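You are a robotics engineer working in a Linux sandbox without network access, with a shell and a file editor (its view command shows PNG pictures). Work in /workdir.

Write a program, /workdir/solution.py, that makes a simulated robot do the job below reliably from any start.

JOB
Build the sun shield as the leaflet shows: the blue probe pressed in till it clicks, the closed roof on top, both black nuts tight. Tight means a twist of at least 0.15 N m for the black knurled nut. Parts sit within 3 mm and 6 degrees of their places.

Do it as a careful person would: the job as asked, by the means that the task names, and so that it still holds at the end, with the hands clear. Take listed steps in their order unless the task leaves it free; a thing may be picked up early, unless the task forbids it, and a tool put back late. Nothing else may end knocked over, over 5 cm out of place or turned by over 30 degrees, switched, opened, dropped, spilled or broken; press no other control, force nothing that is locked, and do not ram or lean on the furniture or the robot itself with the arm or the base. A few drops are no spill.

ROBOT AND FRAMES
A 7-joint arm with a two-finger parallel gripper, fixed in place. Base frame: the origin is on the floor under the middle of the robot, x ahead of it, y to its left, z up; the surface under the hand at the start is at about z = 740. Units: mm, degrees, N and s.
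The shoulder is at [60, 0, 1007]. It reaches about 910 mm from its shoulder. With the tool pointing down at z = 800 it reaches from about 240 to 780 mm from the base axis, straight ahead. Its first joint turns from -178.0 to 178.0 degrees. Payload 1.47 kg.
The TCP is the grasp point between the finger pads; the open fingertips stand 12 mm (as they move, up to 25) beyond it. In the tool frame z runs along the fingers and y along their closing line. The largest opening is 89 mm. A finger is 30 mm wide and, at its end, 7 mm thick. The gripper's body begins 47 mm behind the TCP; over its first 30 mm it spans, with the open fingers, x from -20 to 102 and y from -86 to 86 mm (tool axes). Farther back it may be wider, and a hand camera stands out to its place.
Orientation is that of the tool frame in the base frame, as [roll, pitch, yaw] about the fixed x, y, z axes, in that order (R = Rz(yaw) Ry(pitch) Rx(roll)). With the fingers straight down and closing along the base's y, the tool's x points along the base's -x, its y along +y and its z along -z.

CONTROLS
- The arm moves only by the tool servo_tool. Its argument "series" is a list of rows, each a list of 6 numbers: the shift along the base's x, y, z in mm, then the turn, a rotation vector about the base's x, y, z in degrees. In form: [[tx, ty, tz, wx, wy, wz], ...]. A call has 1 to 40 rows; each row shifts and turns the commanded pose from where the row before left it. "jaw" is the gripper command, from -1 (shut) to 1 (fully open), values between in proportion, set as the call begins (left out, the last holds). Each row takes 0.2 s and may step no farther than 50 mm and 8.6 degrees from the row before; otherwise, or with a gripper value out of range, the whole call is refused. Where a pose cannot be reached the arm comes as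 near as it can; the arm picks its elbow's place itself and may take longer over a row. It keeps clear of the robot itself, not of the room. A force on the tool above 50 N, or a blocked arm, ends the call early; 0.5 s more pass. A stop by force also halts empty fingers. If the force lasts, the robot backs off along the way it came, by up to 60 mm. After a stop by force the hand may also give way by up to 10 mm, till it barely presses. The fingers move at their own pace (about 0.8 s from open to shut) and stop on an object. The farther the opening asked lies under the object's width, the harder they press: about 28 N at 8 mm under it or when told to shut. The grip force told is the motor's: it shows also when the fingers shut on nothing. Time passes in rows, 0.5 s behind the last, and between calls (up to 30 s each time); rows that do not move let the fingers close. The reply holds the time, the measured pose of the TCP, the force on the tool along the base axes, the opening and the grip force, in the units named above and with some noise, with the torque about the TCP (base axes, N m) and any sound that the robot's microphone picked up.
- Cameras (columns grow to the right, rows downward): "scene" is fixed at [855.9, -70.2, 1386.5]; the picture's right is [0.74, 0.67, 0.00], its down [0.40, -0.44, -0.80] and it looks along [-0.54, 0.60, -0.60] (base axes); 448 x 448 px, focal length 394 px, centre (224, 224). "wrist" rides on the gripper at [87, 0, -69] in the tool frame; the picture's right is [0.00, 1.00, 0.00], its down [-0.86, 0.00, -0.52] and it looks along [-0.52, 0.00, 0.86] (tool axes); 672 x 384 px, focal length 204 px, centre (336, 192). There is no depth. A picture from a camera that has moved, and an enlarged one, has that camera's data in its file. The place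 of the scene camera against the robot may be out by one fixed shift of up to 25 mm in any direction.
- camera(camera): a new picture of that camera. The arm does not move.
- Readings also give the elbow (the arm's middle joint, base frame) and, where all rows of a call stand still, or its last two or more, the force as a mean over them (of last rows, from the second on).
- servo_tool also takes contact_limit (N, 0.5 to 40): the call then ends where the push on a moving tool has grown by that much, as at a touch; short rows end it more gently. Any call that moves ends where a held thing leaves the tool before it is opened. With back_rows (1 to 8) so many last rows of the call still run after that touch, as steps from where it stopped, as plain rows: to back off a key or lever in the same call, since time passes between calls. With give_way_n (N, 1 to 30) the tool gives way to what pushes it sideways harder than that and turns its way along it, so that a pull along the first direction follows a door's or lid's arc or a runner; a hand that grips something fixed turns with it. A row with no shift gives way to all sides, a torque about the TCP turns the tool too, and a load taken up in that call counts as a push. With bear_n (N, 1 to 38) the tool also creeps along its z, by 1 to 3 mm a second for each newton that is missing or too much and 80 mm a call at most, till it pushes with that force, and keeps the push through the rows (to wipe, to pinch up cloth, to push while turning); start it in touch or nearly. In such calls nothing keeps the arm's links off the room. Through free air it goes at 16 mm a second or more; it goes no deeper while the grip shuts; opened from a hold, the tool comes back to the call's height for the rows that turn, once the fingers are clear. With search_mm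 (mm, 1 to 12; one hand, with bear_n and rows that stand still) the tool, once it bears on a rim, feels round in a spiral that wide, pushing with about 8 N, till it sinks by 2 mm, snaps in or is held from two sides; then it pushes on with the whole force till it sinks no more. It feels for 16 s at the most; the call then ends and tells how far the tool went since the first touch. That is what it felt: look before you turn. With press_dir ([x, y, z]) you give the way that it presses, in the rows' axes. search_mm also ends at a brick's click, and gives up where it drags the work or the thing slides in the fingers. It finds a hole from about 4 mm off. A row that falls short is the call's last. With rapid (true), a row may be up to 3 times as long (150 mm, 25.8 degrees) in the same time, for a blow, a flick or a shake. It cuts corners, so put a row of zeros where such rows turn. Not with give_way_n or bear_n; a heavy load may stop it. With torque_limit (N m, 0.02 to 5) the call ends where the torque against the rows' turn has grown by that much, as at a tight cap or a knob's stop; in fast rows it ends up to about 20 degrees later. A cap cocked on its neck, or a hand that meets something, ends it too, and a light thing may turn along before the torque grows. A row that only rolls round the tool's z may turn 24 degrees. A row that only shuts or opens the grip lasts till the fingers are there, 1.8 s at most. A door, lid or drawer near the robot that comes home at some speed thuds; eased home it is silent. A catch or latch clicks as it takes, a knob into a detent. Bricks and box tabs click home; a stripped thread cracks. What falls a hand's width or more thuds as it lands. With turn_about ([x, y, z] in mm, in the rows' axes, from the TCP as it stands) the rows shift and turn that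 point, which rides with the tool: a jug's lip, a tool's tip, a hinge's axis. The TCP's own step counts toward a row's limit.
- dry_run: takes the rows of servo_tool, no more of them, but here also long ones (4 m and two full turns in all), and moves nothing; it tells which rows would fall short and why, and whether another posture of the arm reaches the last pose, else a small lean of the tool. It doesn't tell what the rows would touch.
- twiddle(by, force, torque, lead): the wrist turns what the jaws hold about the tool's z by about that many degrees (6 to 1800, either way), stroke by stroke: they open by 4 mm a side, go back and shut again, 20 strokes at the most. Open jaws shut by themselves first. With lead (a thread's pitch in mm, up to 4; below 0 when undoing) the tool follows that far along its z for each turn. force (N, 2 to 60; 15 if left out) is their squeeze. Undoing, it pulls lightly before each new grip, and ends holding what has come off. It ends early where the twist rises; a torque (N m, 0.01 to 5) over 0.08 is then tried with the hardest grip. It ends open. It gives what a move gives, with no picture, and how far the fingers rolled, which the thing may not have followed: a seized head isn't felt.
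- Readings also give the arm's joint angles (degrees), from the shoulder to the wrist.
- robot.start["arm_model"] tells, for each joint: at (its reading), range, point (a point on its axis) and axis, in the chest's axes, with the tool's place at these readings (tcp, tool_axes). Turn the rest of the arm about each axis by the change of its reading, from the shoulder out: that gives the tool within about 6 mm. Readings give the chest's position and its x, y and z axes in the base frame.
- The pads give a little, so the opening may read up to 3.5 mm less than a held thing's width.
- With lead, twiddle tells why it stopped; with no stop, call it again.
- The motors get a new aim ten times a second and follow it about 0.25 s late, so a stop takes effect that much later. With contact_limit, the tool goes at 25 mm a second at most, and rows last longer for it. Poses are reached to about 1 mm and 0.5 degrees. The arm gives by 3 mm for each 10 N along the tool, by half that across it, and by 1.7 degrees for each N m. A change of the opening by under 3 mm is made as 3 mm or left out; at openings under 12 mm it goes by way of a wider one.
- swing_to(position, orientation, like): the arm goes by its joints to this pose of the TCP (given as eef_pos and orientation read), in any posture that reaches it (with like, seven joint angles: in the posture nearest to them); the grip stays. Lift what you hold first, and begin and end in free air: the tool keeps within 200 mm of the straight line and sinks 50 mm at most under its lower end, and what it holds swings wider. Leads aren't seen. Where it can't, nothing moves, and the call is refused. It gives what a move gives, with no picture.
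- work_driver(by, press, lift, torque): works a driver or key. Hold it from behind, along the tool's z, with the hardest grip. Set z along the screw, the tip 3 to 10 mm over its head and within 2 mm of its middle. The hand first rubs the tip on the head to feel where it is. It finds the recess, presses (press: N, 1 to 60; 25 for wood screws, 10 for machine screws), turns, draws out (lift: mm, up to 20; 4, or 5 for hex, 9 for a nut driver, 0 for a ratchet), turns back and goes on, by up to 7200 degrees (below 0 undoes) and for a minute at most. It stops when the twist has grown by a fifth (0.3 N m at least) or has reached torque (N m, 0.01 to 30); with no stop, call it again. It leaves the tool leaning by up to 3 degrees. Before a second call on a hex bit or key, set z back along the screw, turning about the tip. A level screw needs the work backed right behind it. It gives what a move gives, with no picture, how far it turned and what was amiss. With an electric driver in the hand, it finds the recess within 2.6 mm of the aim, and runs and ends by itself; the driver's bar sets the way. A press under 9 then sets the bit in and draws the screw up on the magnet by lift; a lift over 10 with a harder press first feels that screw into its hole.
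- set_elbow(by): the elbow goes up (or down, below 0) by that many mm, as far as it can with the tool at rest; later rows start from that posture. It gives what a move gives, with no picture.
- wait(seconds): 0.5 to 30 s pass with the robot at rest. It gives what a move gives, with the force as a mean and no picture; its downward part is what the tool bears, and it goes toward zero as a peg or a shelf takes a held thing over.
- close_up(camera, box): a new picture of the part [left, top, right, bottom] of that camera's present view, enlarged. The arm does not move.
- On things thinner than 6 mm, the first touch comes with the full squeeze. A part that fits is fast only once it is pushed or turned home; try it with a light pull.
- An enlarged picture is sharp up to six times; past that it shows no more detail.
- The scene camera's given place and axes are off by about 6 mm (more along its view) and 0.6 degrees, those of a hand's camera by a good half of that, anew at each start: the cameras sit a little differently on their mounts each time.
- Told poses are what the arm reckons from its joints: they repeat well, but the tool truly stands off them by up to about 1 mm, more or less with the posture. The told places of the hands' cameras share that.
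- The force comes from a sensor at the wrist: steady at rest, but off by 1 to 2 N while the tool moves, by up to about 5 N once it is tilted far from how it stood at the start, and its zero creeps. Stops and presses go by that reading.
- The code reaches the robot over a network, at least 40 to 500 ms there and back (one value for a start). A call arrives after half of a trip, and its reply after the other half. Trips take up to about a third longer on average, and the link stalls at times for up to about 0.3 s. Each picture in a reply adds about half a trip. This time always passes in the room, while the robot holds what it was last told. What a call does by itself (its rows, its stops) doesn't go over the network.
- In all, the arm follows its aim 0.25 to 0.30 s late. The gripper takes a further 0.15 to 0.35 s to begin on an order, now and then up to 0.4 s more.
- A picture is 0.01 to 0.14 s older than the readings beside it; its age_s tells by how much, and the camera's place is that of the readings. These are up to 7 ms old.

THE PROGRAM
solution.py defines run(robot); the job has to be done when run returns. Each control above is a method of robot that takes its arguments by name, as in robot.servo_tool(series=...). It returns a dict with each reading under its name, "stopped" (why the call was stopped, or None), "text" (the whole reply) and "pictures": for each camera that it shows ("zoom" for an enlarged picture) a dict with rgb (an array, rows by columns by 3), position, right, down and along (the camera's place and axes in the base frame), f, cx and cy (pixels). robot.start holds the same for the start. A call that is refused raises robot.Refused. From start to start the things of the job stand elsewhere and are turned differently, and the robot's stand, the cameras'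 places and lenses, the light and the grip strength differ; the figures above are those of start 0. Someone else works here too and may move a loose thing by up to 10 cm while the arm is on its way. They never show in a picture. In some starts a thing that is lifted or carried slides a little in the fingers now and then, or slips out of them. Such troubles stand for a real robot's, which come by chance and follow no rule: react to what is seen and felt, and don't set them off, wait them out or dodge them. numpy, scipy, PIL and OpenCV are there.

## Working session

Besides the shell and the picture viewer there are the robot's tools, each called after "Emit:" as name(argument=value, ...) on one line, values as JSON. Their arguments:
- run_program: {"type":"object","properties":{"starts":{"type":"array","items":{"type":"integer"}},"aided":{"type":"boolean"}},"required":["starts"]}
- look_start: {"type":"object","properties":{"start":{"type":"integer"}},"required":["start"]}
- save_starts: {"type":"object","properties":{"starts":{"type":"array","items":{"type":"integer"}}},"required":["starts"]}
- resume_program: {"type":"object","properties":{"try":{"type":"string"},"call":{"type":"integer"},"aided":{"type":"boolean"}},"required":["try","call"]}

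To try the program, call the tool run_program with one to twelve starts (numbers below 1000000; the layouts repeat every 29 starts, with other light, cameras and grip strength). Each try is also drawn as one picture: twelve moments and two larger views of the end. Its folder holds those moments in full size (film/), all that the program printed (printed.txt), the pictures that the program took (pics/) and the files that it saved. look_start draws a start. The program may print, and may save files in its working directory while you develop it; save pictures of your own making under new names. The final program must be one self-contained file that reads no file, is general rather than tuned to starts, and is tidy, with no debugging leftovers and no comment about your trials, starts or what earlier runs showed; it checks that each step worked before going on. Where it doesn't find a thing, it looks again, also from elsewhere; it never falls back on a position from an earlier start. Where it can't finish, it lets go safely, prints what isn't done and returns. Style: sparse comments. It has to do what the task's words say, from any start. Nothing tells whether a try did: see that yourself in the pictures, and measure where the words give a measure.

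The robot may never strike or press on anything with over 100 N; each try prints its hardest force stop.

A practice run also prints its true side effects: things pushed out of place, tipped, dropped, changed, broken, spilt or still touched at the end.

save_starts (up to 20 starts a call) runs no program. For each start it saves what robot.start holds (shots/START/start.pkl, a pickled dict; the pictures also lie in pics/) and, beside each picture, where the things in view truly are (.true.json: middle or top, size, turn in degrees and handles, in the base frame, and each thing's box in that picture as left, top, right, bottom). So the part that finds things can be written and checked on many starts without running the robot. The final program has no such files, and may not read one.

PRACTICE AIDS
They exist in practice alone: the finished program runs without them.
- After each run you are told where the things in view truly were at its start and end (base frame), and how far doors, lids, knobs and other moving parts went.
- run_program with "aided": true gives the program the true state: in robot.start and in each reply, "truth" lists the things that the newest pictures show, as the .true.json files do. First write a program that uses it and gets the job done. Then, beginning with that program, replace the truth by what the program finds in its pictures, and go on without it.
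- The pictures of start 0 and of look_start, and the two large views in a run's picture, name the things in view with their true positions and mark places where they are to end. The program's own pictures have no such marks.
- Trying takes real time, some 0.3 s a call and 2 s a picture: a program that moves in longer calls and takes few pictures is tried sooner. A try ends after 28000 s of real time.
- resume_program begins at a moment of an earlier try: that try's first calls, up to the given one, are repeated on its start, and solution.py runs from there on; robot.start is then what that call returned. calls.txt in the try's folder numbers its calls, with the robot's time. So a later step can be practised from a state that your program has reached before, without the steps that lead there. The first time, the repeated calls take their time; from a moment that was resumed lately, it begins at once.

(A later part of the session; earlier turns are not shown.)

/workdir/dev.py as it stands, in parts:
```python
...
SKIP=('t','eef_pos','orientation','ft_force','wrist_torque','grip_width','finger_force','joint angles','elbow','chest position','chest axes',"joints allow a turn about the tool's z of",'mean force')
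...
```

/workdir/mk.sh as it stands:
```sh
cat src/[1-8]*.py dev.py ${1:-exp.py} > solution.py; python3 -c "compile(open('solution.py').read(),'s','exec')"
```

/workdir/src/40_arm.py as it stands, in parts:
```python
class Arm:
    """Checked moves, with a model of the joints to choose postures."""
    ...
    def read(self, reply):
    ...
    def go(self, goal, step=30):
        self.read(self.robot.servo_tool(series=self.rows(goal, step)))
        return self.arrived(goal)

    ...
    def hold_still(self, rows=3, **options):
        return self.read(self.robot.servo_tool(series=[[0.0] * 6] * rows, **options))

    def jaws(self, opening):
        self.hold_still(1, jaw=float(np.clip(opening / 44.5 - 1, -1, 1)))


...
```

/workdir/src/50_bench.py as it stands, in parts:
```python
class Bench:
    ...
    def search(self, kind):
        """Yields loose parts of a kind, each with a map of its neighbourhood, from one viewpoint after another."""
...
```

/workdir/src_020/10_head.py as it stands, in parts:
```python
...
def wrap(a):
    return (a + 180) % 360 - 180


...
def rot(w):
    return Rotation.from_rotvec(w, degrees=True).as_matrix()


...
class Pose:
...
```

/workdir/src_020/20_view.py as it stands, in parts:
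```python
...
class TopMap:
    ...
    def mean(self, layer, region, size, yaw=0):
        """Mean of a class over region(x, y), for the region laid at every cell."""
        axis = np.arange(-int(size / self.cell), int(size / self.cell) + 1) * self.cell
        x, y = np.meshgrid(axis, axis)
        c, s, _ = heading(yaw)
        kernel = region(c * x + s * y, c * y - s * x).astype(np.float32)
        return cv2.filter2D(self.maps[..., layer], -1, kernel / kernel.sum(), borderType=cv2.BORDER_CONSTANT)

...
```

Emit:
resume_program(try="021_start34", call=349, aided=true)

```text
start 34: the program ran to its end; ended at 912 s after 61 calls; force stops 0; side effects: sh roof is still touched; sh nut is still touched; picture: runs/023_start34/film.png
truly, at the start (base frame, mm): white louvre ring middle [207.0, 510.0, 749.0], turned -42.0 degrees; white louvre ring middle [315.0, 550.0, 749.0], turned 57.0 degrees; white louvre ring middle [307.0, 330.0, 749.0], turned -44.0 degrees; white shield roof middle [479.0, 520.0, 749.0], turned 38.0 degrees; blue air probe middle [547.0, 332.0, 747.0], turned -21.0 degrees; black knurled nut middle [269.0, 433.0, 747.0], turned -58.0 degrees; black knurled nut middle [524.0, 290.0, 747.0], turned 140.0 degrees; shield stand middle [419.0, 387.0, 805.0], turned -45.0 degrees; wooden probe holder middle [433.0, 225.0, 747.0], turned -45.0 degrees; shield leaflet middle [665.0, 651.0, 873.0], turned -49.0 degrees
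truly, at the end (base frame, mm): white louvre ring middle [419.0, 387.0, 831.0], turned -44.0 degrees; white louvre ring middle [419.0, 387.0, 813.0], turned 136.0 degrees; white louvre ring middle [419.0, 386.0, 795.0], turned -44.0 degrees; white shield roof middle [419.0, 387.0, 849.0], turned 136.0 degrees; black knurled nut middle [269.0, 433.0, 747.0], turned -58.0 degrees; black knurled nut middle [441.0, 366.0, 865.0], turned 51.0 degrees; shield stand middle [420.0, 387.0, 805.0], turned -44.0 degrees; wooden probe holder middle [433.0, 225.0, 747.0], turned -45.0 degrees; shield leaflet middle [665.0, 651.0, 873.0], turned -49.0 degrees; scrap tray middle [329.0, 718.0, 754.0], turned -45.0 degrees
0, 805.0] -45.0 rel 116.0
11 [441.8, 365.0, 881.2] -27.2 [-3.96, -3.54, 15.2] [0.09, 0.01, 0.15] 23.1 
    11 [441.0, 366.0, 865.0] [419.0, 387.0, 805.0] -45.0 rel 110.0
12 [441.8, 364.8, 880.8] -33.2 [-4.45, -4.58, 14.87] [-0.01, 0.1, 0.17] 23.7 
    12 [441.0, 366.0, 865.0] [419.0, 387.0, 805.0] -45.0 rel 106.0
13 [442.1, 364.4, 879.2] -39.4 [-3.97, -4.92, 14.33] [-0.01, 0.11, 0.17] 24.3 
    13 [441.0, 366.0, 865.0] [419.0, 387.0, 805.0] -45.0 rel 106.0
14 [441.9, 364.2, 879.0] -45.2 [-3.94, -4.35, 15.13] [-0.11, 0.33, 0.14] 24.0 
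    14 [441.0, 366.0, 865.0] [419.0, 387.0, 805.0] -45.0 rel 100.0
15 [441.8, 364.1, 878.9] -51.3 [-3.62, -4.13, 14.75] [-0.11, 0.31, 0.19] 24.0 
    15 [441.0, 366.0, 865.0] [419.0, 387.0, 805.0] -45.0 rel 94.0
16 [441.7, 363.9, 878.9] -57.4 [-4.16, -5.57, 15.29] [-0.15, 0.29, 0.22] 24.0 
    16 [441.0, 366.0, 865.0] [419.0, 387.0, 805.0] -45.0 rel 87.0
17 [441.7, 363.8, 878.8] -63.1 [-4.5, -5.99, 15.13] [-0.08, 0.28, 0.21] 24.0 
    17 [441.0, 366.0, 865.0] [419.0, 387.0, 805.0] -45.0 rel 82.0
18 [441.5, 363.7, 878.8] -69.2 [-5.77, -5.82, 15.2] [-0.14, 0.34, 0.21] 24.0 
    18 [441.0, 366.0, 865.0] [419.0, 387.0, 805.0] -45.0 rel 75.0
19 [441.3, 363.6, 878.7] -75.2 [-5.83, -6.12, 14.53] [-0.04, 0.2, 0.18] 24.0 
    19 [441.0, 366.0, 865.0] [419.0, 387.0, 805.0] -45.0 rel 69.0
back0 [441.2, 364.3, 878.8] -71.3 [-5.79, -4.79, 14.86] [-0.03, 0.39, -0.01] 23.7 
    0 [441.0, 366.0, 865.0] [420.0, 387.0, 805.0] -45.0 rel 69.0
back1 [441.1, 365.2, 878.6] -66.6 [-5.4, -4.8, 15.22] [0.04, 0.28, 0.05] 23.1 
    1 [441.0, 366.0, 865.0] [420.0, 387.0, 805.0] -45.0 rel 71.0
back2 [441.2, 365.3, 878.5] -62.2 [-5.19, -3.41, 14.61] [0.17, 0.26, 0.0] 23.1 
    2 [441.0, 366.0, 865.0] [420.0, 387.0, 805.0] -45.0 rel 75.0
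back3 [441.2, 365.3, 878.5] -57.8 [-5.37, -3.64, 15.23] [0.13, 0.24, -0.04] 23.1 
    3 [441.0, 366.0, 865.0] [420.0, 387.0, 805.0] -45.0 rel 79.0
back4 [441.3, 365.4, 878.5] -53.2 [-5.7, -3.68, 15.15] [0.12, 0.26, -0.04] 23.1 
    4 [441.0, 366.0, 865.0] [420.0, 387.0, 805.0] -45.0 rel 83.0
back5 [441.4, 365.5, 878.5] -48.7 [-5.88, -3.23, 15.08] [0.12, 0.16, -0.02] 23.1 
    5 [441.0, 366.0, 865.0] [420.0, 387.0, 805.0] -45.0 rel 87.0
back6 [441.7, 365.4, 878.5] -44.2 [-3.76, -3.26, 15.11] [0.12, 0.26, -0.08] 23.1 
    6 [441.0, 366.0, 865.0] [420.0, 387.0, 805.0] -44.0 rel 91.0
back7 [441.8, 365.4, 878.6] -39.8 [-3.62, -3.09, 14.88] [0.08, 0.25, -0.07] 23.1 
    7 [441.0, 366.0, 865.0] [420.0, 387.0, 805.0] -44.0 rel 95.0
```

```bash
cd /workdir && cut -c1-220 runs/023_start34/printed.txt | head -80
```

```text
    start [440.0, 366.0, 865.0] [419.0, 387.0, 805.0] -45.0 rel 165.0
idle [440.2, 365.0, 886.8] 44.7 [-0.37, -0.65, 0.22] [0.09, -0.06, 0.02] 38.1 
t: 804.7
eef_pos: [440.2, 365.0, 886.8]
orientation: [-179.7, 0.3, 44.7]
ft_force: [-0.5, -0.6, 0.2]
mean force: [-0.37, -0.65, 0.22]
wrist_torque: [0.09, -0.06, 0.02]
grip_width: 38.1
finger_force: 0.0
joint angles: [25.5, 16.7, 19.7, 110.5, -6.6, 54.2, 3.7]
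elbow: [171.2, 73.1, 1272.9]
joints allow a turn about the tool's z of: [180.0, -210.0]
chest position: [0.0, -0.1, 1007.1]
chest axes: [[1.0, 0.0, 0.0], [0.0, 1.0, 0.0], [0.0, 0.0, 1.0]]
grip [439.5, 365.3, 886.9] 44.8 [-1.59, 0.96, 0.33] [0.13, 0.07, 0.03] 24.9 
bear [439.7, 365.4, 886.4] 44.7 [-6.05, -3.01, 13.39] [0.04, 0.2, -0.01] 24.9 
0 [440.6, 366.2, 883.7] 38.6 [-6.01, -2.81, 14.53] [0.06, 0.14, -0.07] 24.0 
    0 [440.0, 366.0, 865.0] [419.0, 387.0, 805.0] -45.0 rel 167.0
1 [441.2, 366.4, 882.7] 32.5 [-4.67, -2.1, 14.88] [-0.03, 0.03, 0.02] 23.1 
    1 [440.0, 366.0, 865.0] [419.0, 387.0, 805.0] -45.0 rel 166.0
2 [441.3, 366.4, 882.6] 26.8 [-4.66, -1.57, 15.06] [0.05, 0.0, 0.06] 23.1 
    2 [440.0, 366.0, 865.0] [419.0, 387.0, 805.0] -45.0 rel 160.0
3 [441.5, 366.2, 882.4] 20.7 [-4.99, -1.29, 15.23] [-0.13, 0.04, 0.06] 23.1 
    3 [441.0, 366.0, 865.0] [419.0, 387.0, 805.0] -45.0 rel 155.0
4 [441.6, 366.2, 882.4] 14.7 [-4.68, -1.75, 15.13] [0.03, 0.02, 0.06] 23.1 
    4 [441.0, 366.0, 865.0] [419.0, 387.0, 805.0] -45.0 rel 149.0
5 [441.7, 366.1, 882.2] 8.6 [-4.18, -2.28, 14.61] [-0.13, 0.07, 0.09] 22.8 
    5 [441.0, 366.0, 865.0] [419.0, 387.0, 805.0] -45.0 rel 143.0
6 [441.9, 365.8, 881.9] 2.7 [-3.6, -3.0, 14.69] [0.0, 0.01, 0.08] 23.1 
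    6 [441.0, 366.0, 865.0] [419.0, 387.0, 805.0] -45.0 rel 138.0
7 [442.0, 365.7, 881.7] -3.3 [-3.73, -2.97, 14.82] [0.11, 0.05, 0.09] 23.1 
    7 [441.0, 366.0, 865.0] [419.0, 387.0, 805.0] -45.0 rel 132.0
8 [442.0, 365.4, 881.6] -9.2 [-3.17, -3.23, 14.81] [-0.08, 0.19, 0.12] 23.1 
    8 [441.0, 366.0, 865.0] [419.0, 387.0, 805.0] -45.0 rel 127.0
9 [442.0, 365.3, 881.4] -15.4 [-3.87, -3.58, 15.05] [0.07, 0.0, 0.18] 23.1 
    9 [441.0, 366.0, 865.0] [419.0, 387.0, 805.0] -45.0 rel 121.0
10 [441.9, 365.2, 881.3] -21.1 [-3.74, -2.92, 14.92] [-0.12, 0.24, 0.26] 23.1 
    10 [441.0, 366.0, 865.0] [419.0, 387.0, 805.0] -45.0 rel 116.0
11 [441.8, 365.0, 881.2] -27.2 [-3.96, -3.54, 15.2] [0.09, 0.01, 0.15] 23.1 
    11 [441.0, 366.0, 865.0] [419.0, 387.0, 805.0] -45.0 rel 110.0
12 [441.8, 364.8, 880.8] -33.2 [-4.45, -4.58, 14.87] [-0.01, 0.1, 0.17] 23.7 
    12 [441.0, 366.0, 865.0] [419.0, 387.0, 805.0] -45.0 rel 106.0
13 [442.1, 364.4, 879.2] -39.4 [-3.97, -4.92, 14.33] [-0.01, 0.11, 0.17] 24.3 
    13 [441.0, 366.0, 865.0] [419.0, 387.0, 805.0] -45.0 rel 106.0
14 [441.9, 364.2, 879.0] -45.2 [-3.94, -4.35, 15.13] [-0.11, 0.33, 0.14] 24.0 
    14 [441.0, 366.0, 865.0] [419.0, 387.0, 805.0] -45.0 rel 100.0
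15 [441.8, 364.1, 878.9] -51.3 [-3.62, -4.13, 14.75] [-0.11, 0.31, 0.19] 24.0 
    15 [441.0, 366.0, 865.0] [419.0, 387.0, 805.0] -45.0 rel 94.0
16 [441.7, 363.9, 878.9] -57.4 [-4.16, -5.57, 15.29] [-0.15, 0.29, 0.22] 24.0 
    16 [441.0, 366.0, 865.0] [419.0, 387.0, 805.0] -45.0 rel 87.0
17 [441.7, 363.8, 878.8] -63.1 [-4.5, -5.99, 15.13] [-0.08, 0.28, 0.21] 24.0 
    17 [441.0, 366.0, 865.0] [419.0, 387.0, 805.0] -45.0 rel 82.0
18 [441.5, 363.7, 878.8] -69.2 [-5.77, -5.82, 15.2] [-0.14, 0.34, 0.21] 24.0 
    18 [441.0, 366.0, 865.0] [419.0, 387.0, 805.0] -45.0 rel 75.0
19 [441.3, 363.6, 878.7] -75.2 [-5.83, -6.12, 14.53] [-0.04, 0.2, 0.18] 24.0 
    19 [441.0, 366.0, 865.0] [419.0, 387.0, 805.0] -45.0 rel 69.0
back0 [441.2, 364.3, 878.8] -71.3 [-5.79, -4.79, 14.86] [-0.03, 0.39, -0.01] 23.7 
    0 [441.0, 366.0, 865.0] [420.0, 387.0, 805.0] -45.0 rel 69.0
back1 [441.1, 365.2, 878.6] -66.6 [-5.4, -4.8, 15.22] [0.04, 0.28, 0.05] 23.1 
    1 [441.0, 366.0, 865.0] [420.0, 387.0, 805.0] -45.0 rel 71.0
back2 [441.2, 365.3, 878.5] -62.2 [-5.19, -3.41, 14.61] [0.17, 0.26, 0.0] 23.1 
    2 [441.0, 366.0, 865.0] [420.0, 387.0, 805.0] -45.0 rel 75.0
back3 [441.2, 365.3, 878.5] -57.8 [-5.37, -3.64, 15.23] [0.13, 0.24, -0.04] 23.1 
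    3 [441.0, 366.0, 865.0] [420.0, 387.0, 805.0] -45.0 rel 79.0
back4 [441.3, 365.4, 878.5] -53.2 [-5.7, -3.68, 15.15] [0.12, 0.26, -0.04] 23.1 
    4 [441.0, 366.0, 865.0] [420.0, 387.0, 805.0] -45.0 rel 83.0
back5 [441.4, 365.5, 878.5] -48.7 [-5.88, -3.23, 15.08] [0.12, 0.16, -0.02] 23.1 
    5 [441.0, 366.0, 865.0] [420.0, 387.0, 805.0] -45.0 rel 87.0
back6 [441.7, 365.4, 878.5] -44.2 [-3.76, -3.26, 15.11] [0.12, 0.26, -0.08] 23.1 
    6 [441.0, 366.0, 865.0] [420.0, 387.0, 805.0] -44.0 rel 91.0
back7 [441.8, 365.4, 878.6] -39.8 [-3.62, -3.09, 14.88] [0.08, 0.25, -0.07] 23.1 
    7 [441.0, 366.0, 865.0] [420.0, 387.0, 805.0] -44.0 rel 95.0
```

```bash
cd /workdir && cat > exp_tq.py <<'EOF'
def run(robot):
    arm=Arm(robot)
    def tr():
        r=robot.camera(camera='wrist')
        T={x['name']:x for x in r['truth'] if x['centre'][2]>800}
        n,s=T['black knurled nut'],T['shield stand']
        return s['centre'],s['yaw'],'rel',wrap(n['yaw']-s['yaw'])
    def show(tag,**k):
        ex=[l for l in arm.reply['text'].splitlines() if l.split(':')[0] not in SKIP]
        tq=[arm.reply['wrist_torque'][2]]+[arm.hold_still(1)['wrist_torque'][2] for _ in range(3)]
        r=arm.reply
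        print(tag,r['eef_pos'],r['orientation'][2],r['ft_force'],tq,round(np.mean(tq),3),r['grip_width'],*tr(),ex or '',flush=True)
        return np.mean(tq)
    show('idle'); home=arm.tool
    for stroke in range(4):
        arm.jaws(0); 
        arm.read(robot.servo_tool(series=[[0,0,0,0,0,-5]]*(4 if stroke==0 else 1))); show('grip')
        arm.hold_still(5,bear_n=8); show('bear')
        for i in range(8):
            arm.read(robot.servo_tool(series=[[0,0,0,0,0,-3]]*4,bear_n=8)); show(i)
        if stroke in (1,3):
            for i in range(3):
                arm.read(robot.servo_tool(series=[[0,0,0,0,0,1.5]]*3,bear_n=8)); show('back%d'%i)
        arm.jaws(34); arm.aim=arm.tool; arm.go(home); arm.go(home); show('open')
EOF
sh mk.sh exp_tq.py
```

```text
(no output)
```

Emit:
resume_program(try="021_start34", call=349, aided=true)

```text
start 34: the program ran to its end; ended at 1157 s after 266 calls; force stops 0; side effects: none; picture: runs/024_start34/film.png
truly, at the start (base frame, mm): white louvre ring middle [207.0, 510.0, 749.0], turned -42.0 degrees; white louvre ring middle [315.0, 550.0, 749.0], turned 57.0 degrees; white louvre ring middle [307.0, 330.0, 749.0], turned -44.0 degrees; white shield roof middle [479.0, 520.0, 749.0], turned 38.0 degrees; blue air probe middle [547.0, 332.0, 747.0], turned -21.0 degrees; black knurled nut middle [269.0, 433.0, 747.0], turned -58.0 degrees; black knurled nut middle [524.0, 290.0, 747.0], turned 140.0 degrees; shield stand middle [419.0, 387.0, 805.0], turned -45.0 degrees; wooden probe holder middle [433.0, 225.0, 747.0], turned -45.0 degrees; shield leaflet middle [665.0, 651.0, 873.0], turned -49.0 degrees
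truly, at the end (base frame, mm): white louvre ring middle [418.0, 388.0, 831.0], turned -47.0 degrees; white louvre ring middle [418.0, 388.0, 813.0], turned 133.0 degrees; white louvre ring middle [418.0, 388.0, 795.0], turned -46.0 degrees; white shield roof middle [418.0, 388.0, 849.0], turned 133.0 degrees; black knurled nut middle [269.0, 433.0, 747.0], turned -58.0 degrees; black knurled nut middle [439.0, 366.0, 865.0], turned -87.0 degrees; shield stand middle [419.0, 388.0, 805.0], turned -47.0 degrees; wooden probe holder middle [433.0, 225.0, 747.0], turned -45.0 degrees; shield leaflet middle [665.0, 651.0, 873.0], turned -49.0 degrees; scrap tray middle [329.0, 718.0, 754.0], turned -45.0 degrees
2, 0.08] 0.178 24.3 [419.0, 388.0, 805.0] -46.0 rel 63.0 
3 [439.4, 366.5, 878.5] -7.8 [1.3, -3.2, 7.3] [0.12, 0.08, 0.08, 0.08] 0.09 24.9 [419.0, 388.0, 805.0] -46.0 rel 57.0 
4 [439.4, 366.7, 878.5] -19.9 [1.4, -3.1, 7.2] [0.21, 0.1, 0.08, 0.07] 0.115 24.9 [419.0, 388.0, 805.0] -46.0 rel 45.0 
5 [439.5, 366.7, 878.5] -31.7 [1.2, -4.3, 9.1] [0.21, 0.19, 0.19, 0.17] 0.19 24.9 [419.0, 388.0, 805.0] -46.0 rel 34.0 
6 [439.6, 366.8, 878.5] -43.7 [1.9, -2.8, 8.8] [0.2, 0.16, 0.17, 0.16] 0.173 24.9 [419.0, 388.0, 805.0] -46.0 rel 22.0 
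7 [439.7, 366.8, 878.5] -55.8 [2.0, -3.2, 8.8] [0.22, 0.18, 0.18, 0.17] 0.188 24.9 [419.0, 388.0, 805.0] -46.0 rel 11.0 
open [437.5, 364.7, 882.2] 44.3 [-0.1, -0.6, -0.2] [0.01, 0.01, 0.02, 0.01] 0.012 33.6 [419.0, 388.0, 805.0] -46.0 rel 12.0 
grip [437.4, 364.5, 881.9] 39.7 [1.4, -3.6, 0.2] [0.11, 0.07, 0.03, 0.07] 0.07 24.9 [419.0, 388.0, 805.0] -47.0 rel 12.0 
bear [437.4, 364.5, 881.8] 39.8 [-1.6, -5.0, 6.9] [0.06, 0.1, 0.04, 0.07] 0.068 24.9 [419.0, 388.0, 805.0] -47.0 rel 12.0 
0 [438.4, 365.4, 881.1] 27.6 [1.0, -2.9, 6.4] [0.13, 0.08, -0.03, -0.1] 0.02 24.9 [419.0, 388.0, 805.0] -47.0 rel 12.0 
1 [438.6, 365.8, 879.8] 15.5 [2.2, -3.1, 5.8] [0.01, -0.06, -0.2, -0.06] -0.078 23.7 [419.0, 388.0, 805.0] -47.0 rel 13.0 
2 [438.7, 365.8, 879.0] 4.1 [2.7, -3.8, 7.2] [0.35, 0.26, 0.23, 0.21] 0.262 23.7 [419.0, 388.0, 805.0] -47.0 rel 12.0 
3 [438.7, 365.8, 878.6] -8.1 [1.0, -2.7, 7.8] [0.19, 0.1, 0.1, 0.1] 0.122 24.0 [419.0, 388.0, 805.0] -47.0 rel 1.0 
4 [438.7, 365.9, 878.6] -20.3 [2.7, -1.8, 6.9] [0.22, 0.11, 0.13, 0.12] 0.145 24.0 [419.0, 388.0, 805.0] -47.0 rel -11.0 
5 [438.8, 365.9, 878.6] -32.1 [1.0, -3.3, 7.8] [0.2, 0.16, 0.15, 0.17] 0.17 24.0 [419.0, 388.0, 805.0] -47.0 rel -23.0 
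6 [438.8, 365.8, 878.6] -44.1 [2.7, -2.7, 6.7] [0.25, 0.17, 0.15, 0.15] 0.18 24.0 [419.0, 388.0, 805.0] -47.0 rel -36.0 
7 [438.8, 365.8, 878.7] -56.2 [2.2, -2.6, 7.2] [0.24, 0.17, 0.18, 0.16] 0.188 23.7 [419.0, 388.0, 805.0] -47.0 rel -48.0 
back0 [438.5, 366.2, 878.6] -51.8 [0.5, -2.8, 8.6] [0.02, 0.05, 0.1, 0.07] 0.06 23.1 [419.0, 388.0, 805.0] -47.0 rel -47.0 
back1 [438.5, 366.2, 878.6] -47.5 [0.4, -2.5, 7.7] [-0.05, -0.01, -0.02, -0.02] -0.025 23.1 [419.0, 388.0, 805.0] -47.0 rel -43.0 
back2 [438.4, 366.1, 878.5] -42.9 [0.7, -3.1, 7.5] [-0.09, -0.04, -0.02, 0.01] -0.035 23.1 [419.0, 388.0, 805.0] -47.0 rel -39.0 
open [438.4, 363.7, 880.7] 44.8 [0.0, -0.3, 0.1] [0.02, 0.01, 0.02, 0.02] 0.018 33.9 [419.0, 388.0, 805.0] -47.0 rel -40.0
```

```bash
cd /workdir && cut -c1-220 runs/024_start34/printed.txt | head -80
```

```text
idle [440.2, 365.0, 886.8] 44.7 [-0.4, -0.6, 0.3] [0.02, 0.01, 0.01, 0.02] 0.015 38.1 [419.0, 387.0, 805.0] -45.0 rel 165.0 
grip [439.1, 365.3, 886.5] 24.9 [-2.1, 1.8, 0.2] [0.08, 0.02, 0.0, 0.01] 0.028 24.0 [419.0, 387.0, 805.0] -45.0 rel 152.0 
bear [439.3, 365.4, 886.5] 24.9 [-5.0, -1.3, 8.4] [-0.01, -0.04, -0.01, -0.01] -0.018 24.0 [419.0, 387.0, 805.0] -45.0 rel 153.0 
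0 [440.1, 365.7, 886.1] 12.6 [-3.3, -0.5, 7.9] [0.12, 0.06, -0.02, 0.02] 0.045 23.1 [419.0, 387.0, 805.0] -45.0 rel 147.0 
1 [440.3, 365.7, 886.0] 0.7 [-2.7, -0.2, 6.0] [0.23, -0.01, 0.01, 0.02] 0.062 23.1 [419.0, 387.0, 805.0] -45.0 rel 135.0 
2 [440.3, 365.7, 885.8] -11.4 [-4.3, -1.6, 9.3] [0.3, 0.1, 0.07, 0.06] 0.132 23.1 [419.0, 387.0, 805.0] -45.0 rel 124.0 
3 [440.4, 365.6, 885.6] -23.2 [-2.7, 0.8, 7.6] [0.34, 0.14, 0.17, 0.09] 0.185 23.1 [419.0, 387.0, 805.0] -45.0 rel 113.0 
4 [440.4, 365.5, 885.5] -35.1 [-2.6, -0.4, 7.4] [0.35, 0.2, 0.17, 0.12] 0.21 23.1 [419.0, 387.0, 805.0] -45.0 rel 102.0 
5 [441.1, 365.0, 885.0] -47.4 [-2.0, -1.9, 7.9] [0.25, 0.16, 0.14, 0.12] 0.168 24.3 [419.0, 387.0, 805.0] -45.0 rel 98.0 
6 [440.9, 364.3, 884.0] -59.4 [-1.8, -1.8, 5.1] [0.16, 0.16, 0.09, 0.07] 0.12 24.9 [419.0, 387.0, 805.0] -45.0 rel 97.0 
7 [440.9, 363.9, 882.5] -71.6 [-3.0, -2.9, 6.9] [0.08, 0.0, -0.03, -0.02] 0.008 24.3 [419.0, 387.0, 805.0] -45.0 rel 97.0 
open [439.9, 366.3, 883.0] 44.9 [-0.1, -0.6, -0.2] [0.02, 0.02, 0.02, 0.02] 0.02 33.9 [419.0, 387.0, 805.0] -45.0 rel 98.0 
grip [440.2, 366.1, 883.1] 40.0 [-1.0, -4.0, 0.7] [0.31, 0.2, 0.13, 0.14] 0.195 24.3 [419.0, 387.0, 805.0] -46.0 rel 97.0 
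bear [440.3, 366.1, 883.0] 40.1 [-2.8, -5.5, 8.0] [0.11, 0.09, 0.12, 0.07] 0.098 24.3 [419.0, 387.0, 805.0] -46.0 rel 97.0 
0 [442.1, 366.6, 882.4] 27.8 [2.2, -2.1, 5.8] [0.15, 0.11, 0.03, 0.05] 0.085 24.9 [419.0, 387.0, 805.0] -46.0 rel 97.0 
1 [442.5, 366.3, 881.4] 15.6 [2.6, -3.9, 6.7] [0.08, -0.07, -0.01, 0.0] -0.0 24.3 [419.0, 387.0, 805.0] -46.0 rel 97.0 
2 [442.7, 365.6, 880.6] 3.9 [2.6, -5.0, 8.8] [0.39, 0.27, 0.19, 0.15] 0.25 23.1 [419.0, 387.0, 805.0] -46.0 rel 96.0 
3 [442.4, 365.2, 879.7] -8.1 [2.2, -5.3, 7.0] [0.35, 0.2, 0.17, 0.13] 0.213 24.0 [419.0, 387.0, 805.0] -46.0 rel 93.0 
4 [442.1, 364.8, 879.0] -20.4 [-1.2, -8.1, 9.0] [0.11, 0.08, 0.07, 0.07] 0.082 24.9 [419.0, 387.0, 805.0] -46.0 rel 88.0 
5 [441.9, 364.5, 878.9] -32.2 [-0.6, -7.6, 7.7] [0.1, 0.08, 0.07, 0.08] 0.082 24.9 [419.0, 387.0, 805.0] -46.0 rel 76.0 
6 [441.3, 364.0, 878.6] -44.4 [0.1, -7.7, 7.3] [0.12, 0.07, 0.07, 0.07] 0.082 24.9 [419.0, 387.0, 805.0] -46.0 rel 64.0 
7 [441.1, 363.8, 878.5] -56.2 [-2.4, -10.0, 8.9] [0.27, 0.19, 0.14, 0.16] 0.19 24.9 [419.0, 387.0, 805.0] -46.0 rel 52.0 
back0 [441.7, 364.2, 878.5] -52.1 [0.3, -7.0, 6.6] [0.0, 0.02, 0.02, 0.03] 0.018 24.9 [419.0, 387.0, 805.0] -45.0 rel 55.0 
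back1 [442.2, 364.5, 878.5] -47.4 [-0.4, -7.6, 8.9] [-0.06, 0.03, 0.02, 0.02] 0.003 24.9 [420.0, 388.0, 805.0] -45.0 rel 59.0 
back2 [442.6, 365.2, 878.6] -43.1 [2.8, -4.8, 5.7] [-0.11, -0.01, 0.0, 0.0] -0.03 24.9 [420.0, 388.0, 805.0] -45.0 rel 63.0 
open [437.2, 366.6, 881.9] 45.2 [-0.2, -0.6, 0.3] [0.02, 0.02, 0.02, 0.02] 0.02 33.6 [420.0, 388.0, 805.0] -45.0 rel 64.0 
grip [438.5, 364.9, 882.1] 40.0 [1.7, -2.9, 0.4] [0.19, 0.08, 0.03, 0.07] 0.093 24.9 [419.0, 388.0, 805.0] -45.0 rel 63.0 
bear [438.5, 364.9, 882.0] 40.0 [-1.2, -6.3, 8.8] [0.02, 0.06, 0.01, -0.01] 0.02 24.9 [419.0, 388.0, 805.0] -45.0 rel 63.0 
0 [439.6, 366.2, 881.5] 27.9 [1.8, -3.8, 6.5] [0.08, -0.03, -0.08, -0.02] -0.012 24.3 [419.0, 388.0, 805.0] -45.0 rel 63.0 
1 [439.8, 366.1, 880.4] 16.1 [2.8, -3.9, 6.5] [0.42, 0.24, 0.12, 0.08] 0.215 23.1 [419.0, 388.0, 805.0] -45.0 rel 62.0 
2 [439.7, 366.4, 879.3] 4.0 [1.5, -4.1, 7.4] [0.23, 0.18, 0.22, 0.08] 0.178 24.3 [419.0, 388.0, 805.0] -46.0 rel 63.0 
3 [439.4, 366.5, 878.5] -7.8 [1.3, -3.2, 7.3] [0.12, 0.08, 0.08, 0.08] 0.09 24.9 [419.0, 388.0, 805.0] -46.0 rel 57.0 
4 [439.4, 366.7, 878.5] -19.9 [1.4, -3.1, 7.2] [0.21, 0.1, 0.08, 0.07] 0.115 24.9 [419.0, 388.0, 805.0] -46.0 rel 45.0 
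5 [439.5, 366.7, 878.5] -31.7 [1.2, -4.3, 9.1] [0.21, 0.19, 0.19, 0.17] 0.19 24.9 [419.0, 388.0, 805.0] -46.0 rel 34.0 
6 [439.6, 366.8, 878.5] -43.7 [1.9, -2.8, 8.8] [0.2, 0.16, 0.17, 0.16] 0.173 24.9 [419.0, 388.0, 805.0] -46.0 rel 22.0 
7 [439.7, 366.8, 878.5] -55.8 [2.0, -3.2, 8.8] [0.22, 0.18, 0.18, 0.17] 0.188 24.9 [419.0, 388.0, 805.0] -46.0 rel 11.0 
open [437.5, 364.7, 882.2] 44.3 [-0.1, -0.6, -0.2] [0.01, 0.01, 0.02, 0.01] 0.012 33.6 [419.0, 388.0, 805.0] -46.0 rel 12.0 
grip [437.4, 364.5, 881.9] 39.7 [1.4, -3.6, 0.2] [0.11, 0.07, 0.03, 0.07] 0.07 24.9 [419.0, 388.0, 805.0] -47.0 rel 12.0 
bear [437.4, 364.5, 881.8] 39.8 [-1.6, -5.0, 6.9] [0.06, 0.1, 0.04, 0.07] 0.068 24.9 [419.0, 388.0, 805.0] -47.0 rel 12.0 
0 [438.4, 365.4, 881.1] 27.6 [1.0, -2.9, 6.4] [0.13, 0.08, -0.03, -0.1] 0.02 24.9 [419.0, 388.0, 805.0] -47.0 rel 12.0 
1 [438.6, 365.8, 879.8] 15.5 [2.2, -3.1, 5.8] [0.01, -0.06, -0.2, -0.06] -0.078 23.7 [419.0, 388.0, 805.0] -47.0 rel 13.0 
2 [438.7, 365.8, 879.0] 4.1 [2.7, -3.8, 7.2] [0.35, 0.26, 0.23, 0.21] 0.262 23.7 [419.0, 388.0, 805.0] -47.0 rel 12.0 
3 [438.7, 365.8, 878.6] -8.1 [1.0, -2.7, 7.8] [0.19, 0.1, 0.1, 0.1] 0.122 24.0 [419.0, 388.0, 805.0] -47.0 rel 1.0 
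4 [438.7, 365.9, 878.6] -20.3 [2.7, -1.8, 6.9] [0.22, 0.11, 0.13, 0.12] 0.145 24.0 [419.0, 388.0, 805.0] -47.0 rel -11.0 
5 [438.8, 365.9, 878.6] -32.1 [1.0, -3.3, 7.8] [0.2, 0.16, 0.15, 0.17] 0.17 24.0 [419.0, 388.0, 805.0] -47.0 rel -23.0 
6 [438.8, 365.8, 878.6] -44.1 [2.7, -2.7, 6.7] [0.25, 0.17, 0.15, 0.15] 0.18 24.0 [419.0, 388.0, 805.0] -47.0 rel -36.0 
7 [438.8, 365.8, 878.7] -56.2 [2.2, -2.6, 7.2] [0.24, 0.17, 0.18, 0.16] 0.188 23.7 [419.0, 388.0, 805.0] -47.0 rel -48.0 
back0 [438.5, 366.2, 878.6] -51.8 [0.5, -2.8, 8.6] [0.02, 0.05, 0.1, 0.07] 0.06 23.1 [419.0, 388.0, 805.0] -47.0 rel -47.0 
back1 [438.5, 366.2, 878.6] -47.5 [0.4, -2.5, 7.7] [-0.05, -0.01, -0.02, -0.02] -0.025 23.1 [419.0, 388.0, 805.0] -47.0 rel -43.0 
back2 [438.4, 366.1, 878.5] -42.9 [0.7, -3.1, 7.5] [-0.09, -0.04, -0.02, 0.01] -0.035 23.1 [419.0, 388.0, 805.0] -47.0 rel -39.0 
open [438.4, 363.7, 880.7] 44.8 [0.0, -0.3, 0.1] [0.02, 0.01, 0.02, 0.02] 0.018 33.9 [419.0, 388.0, 805.0] -47.0 rel -40.0 
```

```bash
cd /workdir && for r in runs/02[01]_*; do echo -n "$r "; grep "jaw': -1" $r/trace.txt | sed -E 's/.* w ([0-9.]+) ([0-9.]+) .*/\2/' | sort -n | sed -n '1p;$p' | tr '\n' ' '; echo; done
cat > exp_tq.py <<'EOF'
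def run(robot):
    arm=Arm(robot)
    def tr():
        r=robot.camera(camera='wrist')
        T={x['name']:x for x in r['truth'] if x['centre'][2]>800}
        n,s=T['black knurled nut'],T['shield stand']
        return s['centre'],s['yaw'],'rel',wrap(n['yaw']-s['yaw'])
    def show(tag,**k):
        r=arm.reply
        ex=[l for l in arm.reply['text'].splitlines() if l.split(':')[0] not in SKIP]
        print(tag,r['t'],r['eef_pos'],r['orientation'][2],r['ft_force'],r['wrist_torque'][2],r['grip_width'],*tr(),ex or '',flush=True)
    show('idle'); home=arm.tool
    arm.read(robot.twiddle(by=360,torque=0.08,lead=0.7)); show('twid')
    for lim in (0.15,0.2,0.25,0.3,0.3,0.35,0.4):
        arm.aim=arm.tool; arm.go(Pose(home.p,arm.tool.R)); arm.jaws(0)
        arm.hold_still(3,bear_n=8); show('bear')
        arm.read(robot.servo_tool(series=[[0,0,0,0,0,-3]]*20,bear_n=8,torque_limit=lim)); show(lim)
        arm.jaws(34)
        if abs(wrap(arm.tool.yaw-home.yaw))>120: arm.aim=arm.tool; arm.go(Pose(home.p,rot(90*Z)@arm.tool.R)); arm.go(Pose(home.p,rot(45*Z)@arm.aim.R))
EOF
sh mk.sh exp_tq.py
```

```text
runs/020_start0 27.1 28.2 
runs/020_start1 27.7 28.6 
runs/020_start10 27.5 28.2 
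runs/020_start11 27.7 28.3 
runs/020_start3 22.7 23.1 
runs/020_start4 26.6 28.4 
runs/020_start5 27.3 28.2 
runs/020_start6 25.4 26.3 
runs/020_start7 26.3 27.7 
runs/020_start9 27.4 28.0 
runs/021_start1 27.2 28.3 
runs/021_start10 27.3 28.3 
runs/021_start29 27.2 28.0 
runs/021_start3 22.4 23.1 
runs/021_start31 27.4 28.8 
runs/021_start34 23.4 24.5 
runs/021_start35 27.4 28.2 
runs/021_start37 27.3 28.4 
runs/021_start4 26.6 28.3 
runs/021_start40 27.6 28.1 
runs/021_start7 26.3 27.7 
runs/021_start9 27.3 28.2 
```

Emit:
resume_program(try="021_start34", call=349, aided=true)

```text
start 34: the program ran to its end; ended at 891 s after 52 calls; force stops 0; side effects: none; picture: runs/025_start34/film.png
truly, at the start (base frame, mm): white louvre ring middle [207.0, 510.0, 749.0], turned -42.0 degrees; white louvre ring middle [315.0, 550.0, 749.0], turned 57.0 degrees; white louvre ring middle [307.0, 330.0, 749.0], turned -44.0 degrees; white shield roof middle [479.0, 520.0, 749.0], turned 38.0 degrees; blue air probe middle [547.0, 332.0, 747.0], turned -21.0 degrees; black knurled nut middle [269.0, 433.0, 747.0], turned -58.0 degrees; black knurled nut middle [524.0, 290.0, 747.0], turned 140.0 degrees; shield stand middle [419.0, 387.0, 805.0], turned -45.0 degrees; wooden probe holder middle [433.0, 225.0, 747.0], turned -45.0 degrees; shield leaflet middle [665.0, 651.0, 873.0], turned -49.0 degrees
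truly, at the end (base frame, mm): white louvre ring middle [420.0, 387.0, 831.0], turned -46.0 degrees; white louvre ring middle [420.0, 387.0, 813.0], turned 134.0 degrees; white louvre ring middle [420.0, 386.0, 795.0], turned -46.0 degrees; white shield roof middle [420.0, 387.0, 849.0], turned 134.0 degrees; black knurled nut middle [269.0, 433.0, 747.0], turned -58.0 degrees; black knurled nut middle [441.0, 365.0, 865.0], turned 61.0 degrees; shield stand middle [420.0, 387.0, 805.0], turned -46.0 degrees; wooden probe holder middle [433.0, 225.0, 747.0], turned -45.0 degrees; shield leaflet middle [665.0, 651.0, 873.0], turned -49.0 degrees; scrap tray middle [329.0, 718.0, 754.0], turned -45.0 degrees
idle 802.1 [440.1, 364.9, 886.7] 44.7 [-0.4, -0.5, 0.2] 0.02 38.1 [419.0, 387.0, 805.0] -45.0 rel 165.0 
twid 816.3 [439.3, 365.4, 886.8] 38.5 [0.0, -0.7, 0.1] 0.02 38.1 [419.0, 387.0, 805.0] -45.0 rel 158.0 ['fingers rolled: 1.0', 'strokes: 2', 'stopped: the twist at the wrist rose to the torque asked for']
bear 821.9 [440.0, 366.0, 886.8] 38.5 [-3.8, -1.5, 10.0] 0.01 24.9 [419.0, 387.0, 805.0] -45.0 rel 158.0 
0.15 826.2 [440.7, 366.3, 885.8] 15.2 [0.1, 1.1, 0.5] -0.09 23.1 [419.0, 387.0, 805.0] -45.0 rel 150.0 ['stopped in row 9: the torque grew by the amount asked; the commanded pose is now the measured one']
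bear 833.4 [440.4, 365.6, 886.9] 15.5 [-2.6, -1.0, 9.8] 0.02 23.1 [420.0, 387.0, 805.0] -46.0 rel 150.0 
0.2 838.9 [440.6, 365.4, 886.5] -5.6 [0.1, 1.2, 0.6] -0.08 23.1 [420.0, 387.0, 805.0] -46.0 rel 131.0 ['stopped in row 8: the torque grew by the amount asked; the commanded pose is now the measured one']
bear 846.1 [440.5, 365.5, 886.5] -5.3 [-3.1, -3.1, 8.8] 0.03 23.1 [420.0, 387.0, 805.0] -46.0 rel 131.0 
0.25 850.0 [440.5, 365.4, 886.3] -18.3 [0.3, -0.5, 0.5] -0.14 23.1 [420.0, 387.0, 805.0] -46.0 rel 119.0 ['stopped in row 5: the torque grew by the amount asked; the commanded pose is now the measured one']
bear 857.2 [440.6, 365.5, 886.3] -17.9 [-2.5, -3.7, 8.8] 0.06 23.1 [420.0, 387.0, 805.0] -46.0 rel 119.0 
0.3 859.7 [440.9, 365.6, 886.3] -23.4 [-0.9, -1.6, 1.5] -0.13 23.1 [420.0, 387.0, 805.0] -46.0 rel 113.0 ['stopped in row 3: the torque grew by the amount asked; the commanded pose is now the measured one']
bear 866.8 [439.8, 365.8, 886.1] -23.0 [-2.5, -2.6, 10.3] 0.05 23.1 [420.0, 387.0, 805.0] -46.0 rel 113.0 
0.3 868.9 [439.9, 365.8, 886.0] -24.4 [0.6, 0.6, 0.4] -0.13 23.1 [420.0, 387.0, 805.0] -46.0 rel 112.0 ['stopped in row 2: the torque grew by the amount asked; the commanded pose is now the measured one']
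bear 876.9 [440.2, 365.7, 885.5] -24.1 [-3.5, -3.4, 9.2] 0.03 23.1 [420.0, 387.0, 805.0] -46.0 rel 112.0 
0.35 879.1 [440.3, 365.7, 885.4] -26.5 [-0.4, -1.4, 1.1] -0.23 23.1 [420.0, 387.0, 805.0] -46.0 rel 110.0 ['stopped in row 3: the torque grew by the amount asked; the commanded pose is now the measured one']
bear 886.0 [440.5, 365.1, 886.8] -26.2 [-1.8, -0.7, 9.4] -0.01 23.1 [420.0, 387.0, 805.0] -46.0 rel 110.0 
0.4 888.4 [440.6, 365.0, 886.7] -30.7 [0.7, -0.1, 0.6] -0.1 23.1 [420.0, 387.0, 805.0] -46.0 rel 106.0 ['stopped in row 3: the torque grew by the amount asked; the commanded pose is now the measured one']
```

```bash
cd /workdir && cut -c1-260 runs/025_start34/printed.txt | head -80
```

```text
idle 802.1 [440.1, 364.9, 886.7] 44.7 [-0.4, -0.5, 0.2] 0.02 38.1 [419.0, 387.0, 805.0] -45.0 rel 165.0 
twid 816.3 [439.3, 365.4, 886.8] 38.5 [0.0, -0.7, 0.1] 0.02 38.1 [419.0, 387.0, 805.0] -45.0 rel 158.0 ['fingers rolled: 1.0', 'strokes: 2', 'stopped: the twist at the wrist rose to the torque asked for']
bear 821.9 [440.0, 366.0, 886.8] 38.5 [-3.8, -1.5, 10.0] 0.01 24.9 [419.0, 387.0, 805.0] -45.0 rel 158.0 
0.15 826.2 [440.7, 366.3, 885.8] 15.2 [0.1, 1.1, 0.5] -0.09 23.1 [419.0, 387.0, 805.0] -45.0 rel 150.0 ['stopped in row 9: the torque grew by the amount asked; the commanded pose is now the measured one']
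bear 833.4 [440.4, 365.6, 886.9] 15.5 [-2.6, -1.0, 9.8] 0.02 23.1 [420.0, 387.0, 805.0] -46.0 rel 150.0 
0.2 838.9 [440.6, 365.4, 886.5] -5.6 [0.1, 1.2, 0.6] -0.08 23.1 [420.0, 387.0, 805.0] -46.0 rel 131.0 ['stopped in row 8: the torque grew by the amount asked; the commanded pose is now the measured one']
bear 846.1 [440.5, 365.5, 886.5] -5.3 [-3.1, -3.1, 8.8] 0.03 23.1 [420.0, 387.0, 805.0] -46.0 rel 131.0 
0.25 850.0 [440.5, 365.4, 886.3] -18.3 [0.3, -0.5, 0.5] -0.14 23.1 [420.0, 387.0, 805.0] -46.0 rel 119.0 ['stopped in row 5: the torque grew by the amount asked; the commanded pose is now the measured one']
bear 857.2 [440.6, 365.5, 886.3] -17.9 [-2.5, -3.7, 8.8] 0.06 23.1 [420.0, 387.0, 805.0] -46.0 rel 119.0 
0.3 859.7 [440.9, 365.6, 886.3] -23.4 [-0.9, -1.6, 1.5] -0.13 23.1 [420.0, 387.0, 805.0] -46.0 rel 113.0 ['stopped in row 3: the torque grew by the amount asked; the commanded pose is now the measured one']
bear 866.8 [439.8, 365.8, 886.1] -23.0 [-2.5, -2.6, 10.3] 0.05 23.1 [420.0, 387.0, 805.0] -46.0 rel 113.0 
0.3 868.9 [439.9, 365.8, 886.0] -24.4 [0.6, 0.6, 0.4] -0.13 23.1 [420.0, 387.0, 805.0] -46.0 rel 112.0 ['stopped in row 2: the torque grew by the amount asked; the commanded pose is now the measured one']
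bear 876.9 [440.2, 365.7, 885.5] -24.1 [-3.5, -3.4, 9.2] 0.03 23.1 [420.0, 387.0, 805.0] -46.0 rel 112.0 
0.35 879.1 [440.3, 365.7, 885.4] -26.5 [-0.4, -1.4, 1.1] -0.23 23.1 [420.0, 387.0, 805.0] -46.0 rel 110.0 ['stopped in row 3: the torque grew by the amount asked; the commanded pose is now the measured one']
bear 886.0 [440.5, 365.1, 886.8] -26.2 [-1.8, -0.7, 9.4] -0.01 23.1 [420.0, 387.0, 805.0] -46.0 rel 110.0 
0.4 888.4 [440.6, 365.0, 886.7] -30.7 [0.7, -0.1, 0.6] -0.1 23.1 [420.0, 387.0, 805.0] -46.0 rel 106.0 ['stopped in row 3: the torque grew by the amount asked; the commanded pose is now the measured one']
```

```bash
cd /workdir && cat > t_heldstat.py <<'EOF'
import re,glob,numpy as np,collections
D=collections.defaultdict(list)
for f in sorted(glob.glob('runs/02[01]_*/printed.txt')):
    kind=None
    for l in open(f):
        m=re.search(r' grip (\w+)',l)
        if m: kind=m.group(1)
        if ' held ' in l:
            a=re.findall(r'\[([^\]]*)\]',l); x=np.array(a[1].split(),float); r=[float(v) for v in l.split(']')[-1].split()]
            D[kind].append((r[0],x,f.split('/')[1],l.split()[0],r))
for k,v in D.items():
    m=np.array([e[0] for e in v]); print(k,len(v),np.percentile(m,[0,5,25,50,100]).round(2))
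    for e in v:
        if np.abs(e[1][:3]).max()>2 or abs(e[1][4])>3 or e[0]<np.percentile(m,4): print('   ',e[2],e[3],e[1],np.round(e[4],2))
EOF
python3 t_heldstat.py; grep -h "trying again\|GIVEUP" runs/02[01]_*/printed.txt | sort | uniq -c
```

```text
probe 45 [0.79 0.82 0.83 0.86 0.93]
    021_start1 125.2 [-1.13 -0.13  2.51 -0.01  2.26 -0.01] [0.87 0.87 0.7 ]
    021_start35 70.0 [ 0.61  0.02 -0.42  0.01 -0.37  0.01] [0.79 0.79 0.79]
    021_start37 69.5 [-0.14  0.02  0.17 -0.01 -0.02 -0.01] [0.8 0.8 0.8]
ring 65 [0.6  0.74 0.78 0.8  0.87]
    020_start6 124.2 [-5.6   0.58 10.85  0.1  -7.49  0.05] [0.6  0.26 0.6 ]
    020_start7 363.4 [-0.38 -0.25  5.53  0.05 -2.65 -0.14] [0.78 0.36 0.78]
    021_start1 201.9 [-19.12   0.41  19.88   0.06  -5.32  -0.09] [0.66 0.31 0.66]
    021_start1 273.5 [-1.44  0.42  4.5   0.03 -1.95 -0.38] [0.79 0.79 0.79]
    021_start35 146.4 [ 0.18  0.19  5.51  0.27 -3.29  0.1 ] [0.8  0.39 0.8 ]
    021_start37 169.8 [-0.7  -1.46  2.66 -0.24 -0.83 -0.19] [0.77 0.77 0.77]
    021_start37 225.0 [-0.2   0.59  5.17  0.06 -2.76 -0.06] [0.78 0.4  0.78]
    021_start40 283.0 [-1.33  0.59  7.18  0.08 -5.61  0.12] [0.69 0.57 0.69]
roof 22 [0.61 0.79 0.8  0.81 0.84]
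    021_start34 443.6 [-3.17  0.21  5.11  0.08  0.46  0.27] [0.61 0.61 0.49]
    021_start34 455.1 [ 3.16  0.05 -0.76  0.06 -2.67  0.02] [0.84 0.6  0.84]
nut 41 [0.54 0.58 0.65 0.7  0.94]
    021_start29 400.5 [ 0.13 -0.64  1.22 -0.05  4.36 -0.01] [0.54 0.54 0.54]
    021_start40 404.2 [-2.27 -0.35  0.4  -0.09 -0.06  0.  ] [0.78 0.78 0.77]
      1 GIVEUP no loose nut was found
      6 GIVEUP too many attempts failed
     18 nut: a move fell short; trying again.
      3 nut: it slipped out of the fingers; trying again.
      1 nut: the arm was stopped on its way; trying again.
     16 nut: the hand cannot rise; trying again.
      2 nut: the nut slipped out; trying again.
     16 nut: the stand is out of sight; trying again.
      1 probe: a place is out of reach; trying again.
      1 probe: it slipped out of the fingers; trying again.
      1 probe: the probe has moved; trying again.
      4 ring: it slipped out of the fingers; trying again.
      3 ring: the ring has moved; trying again.
      1 ring: the ring is not in its place; trying again.
      7 ring: the stand is out of sight; trying again.
```

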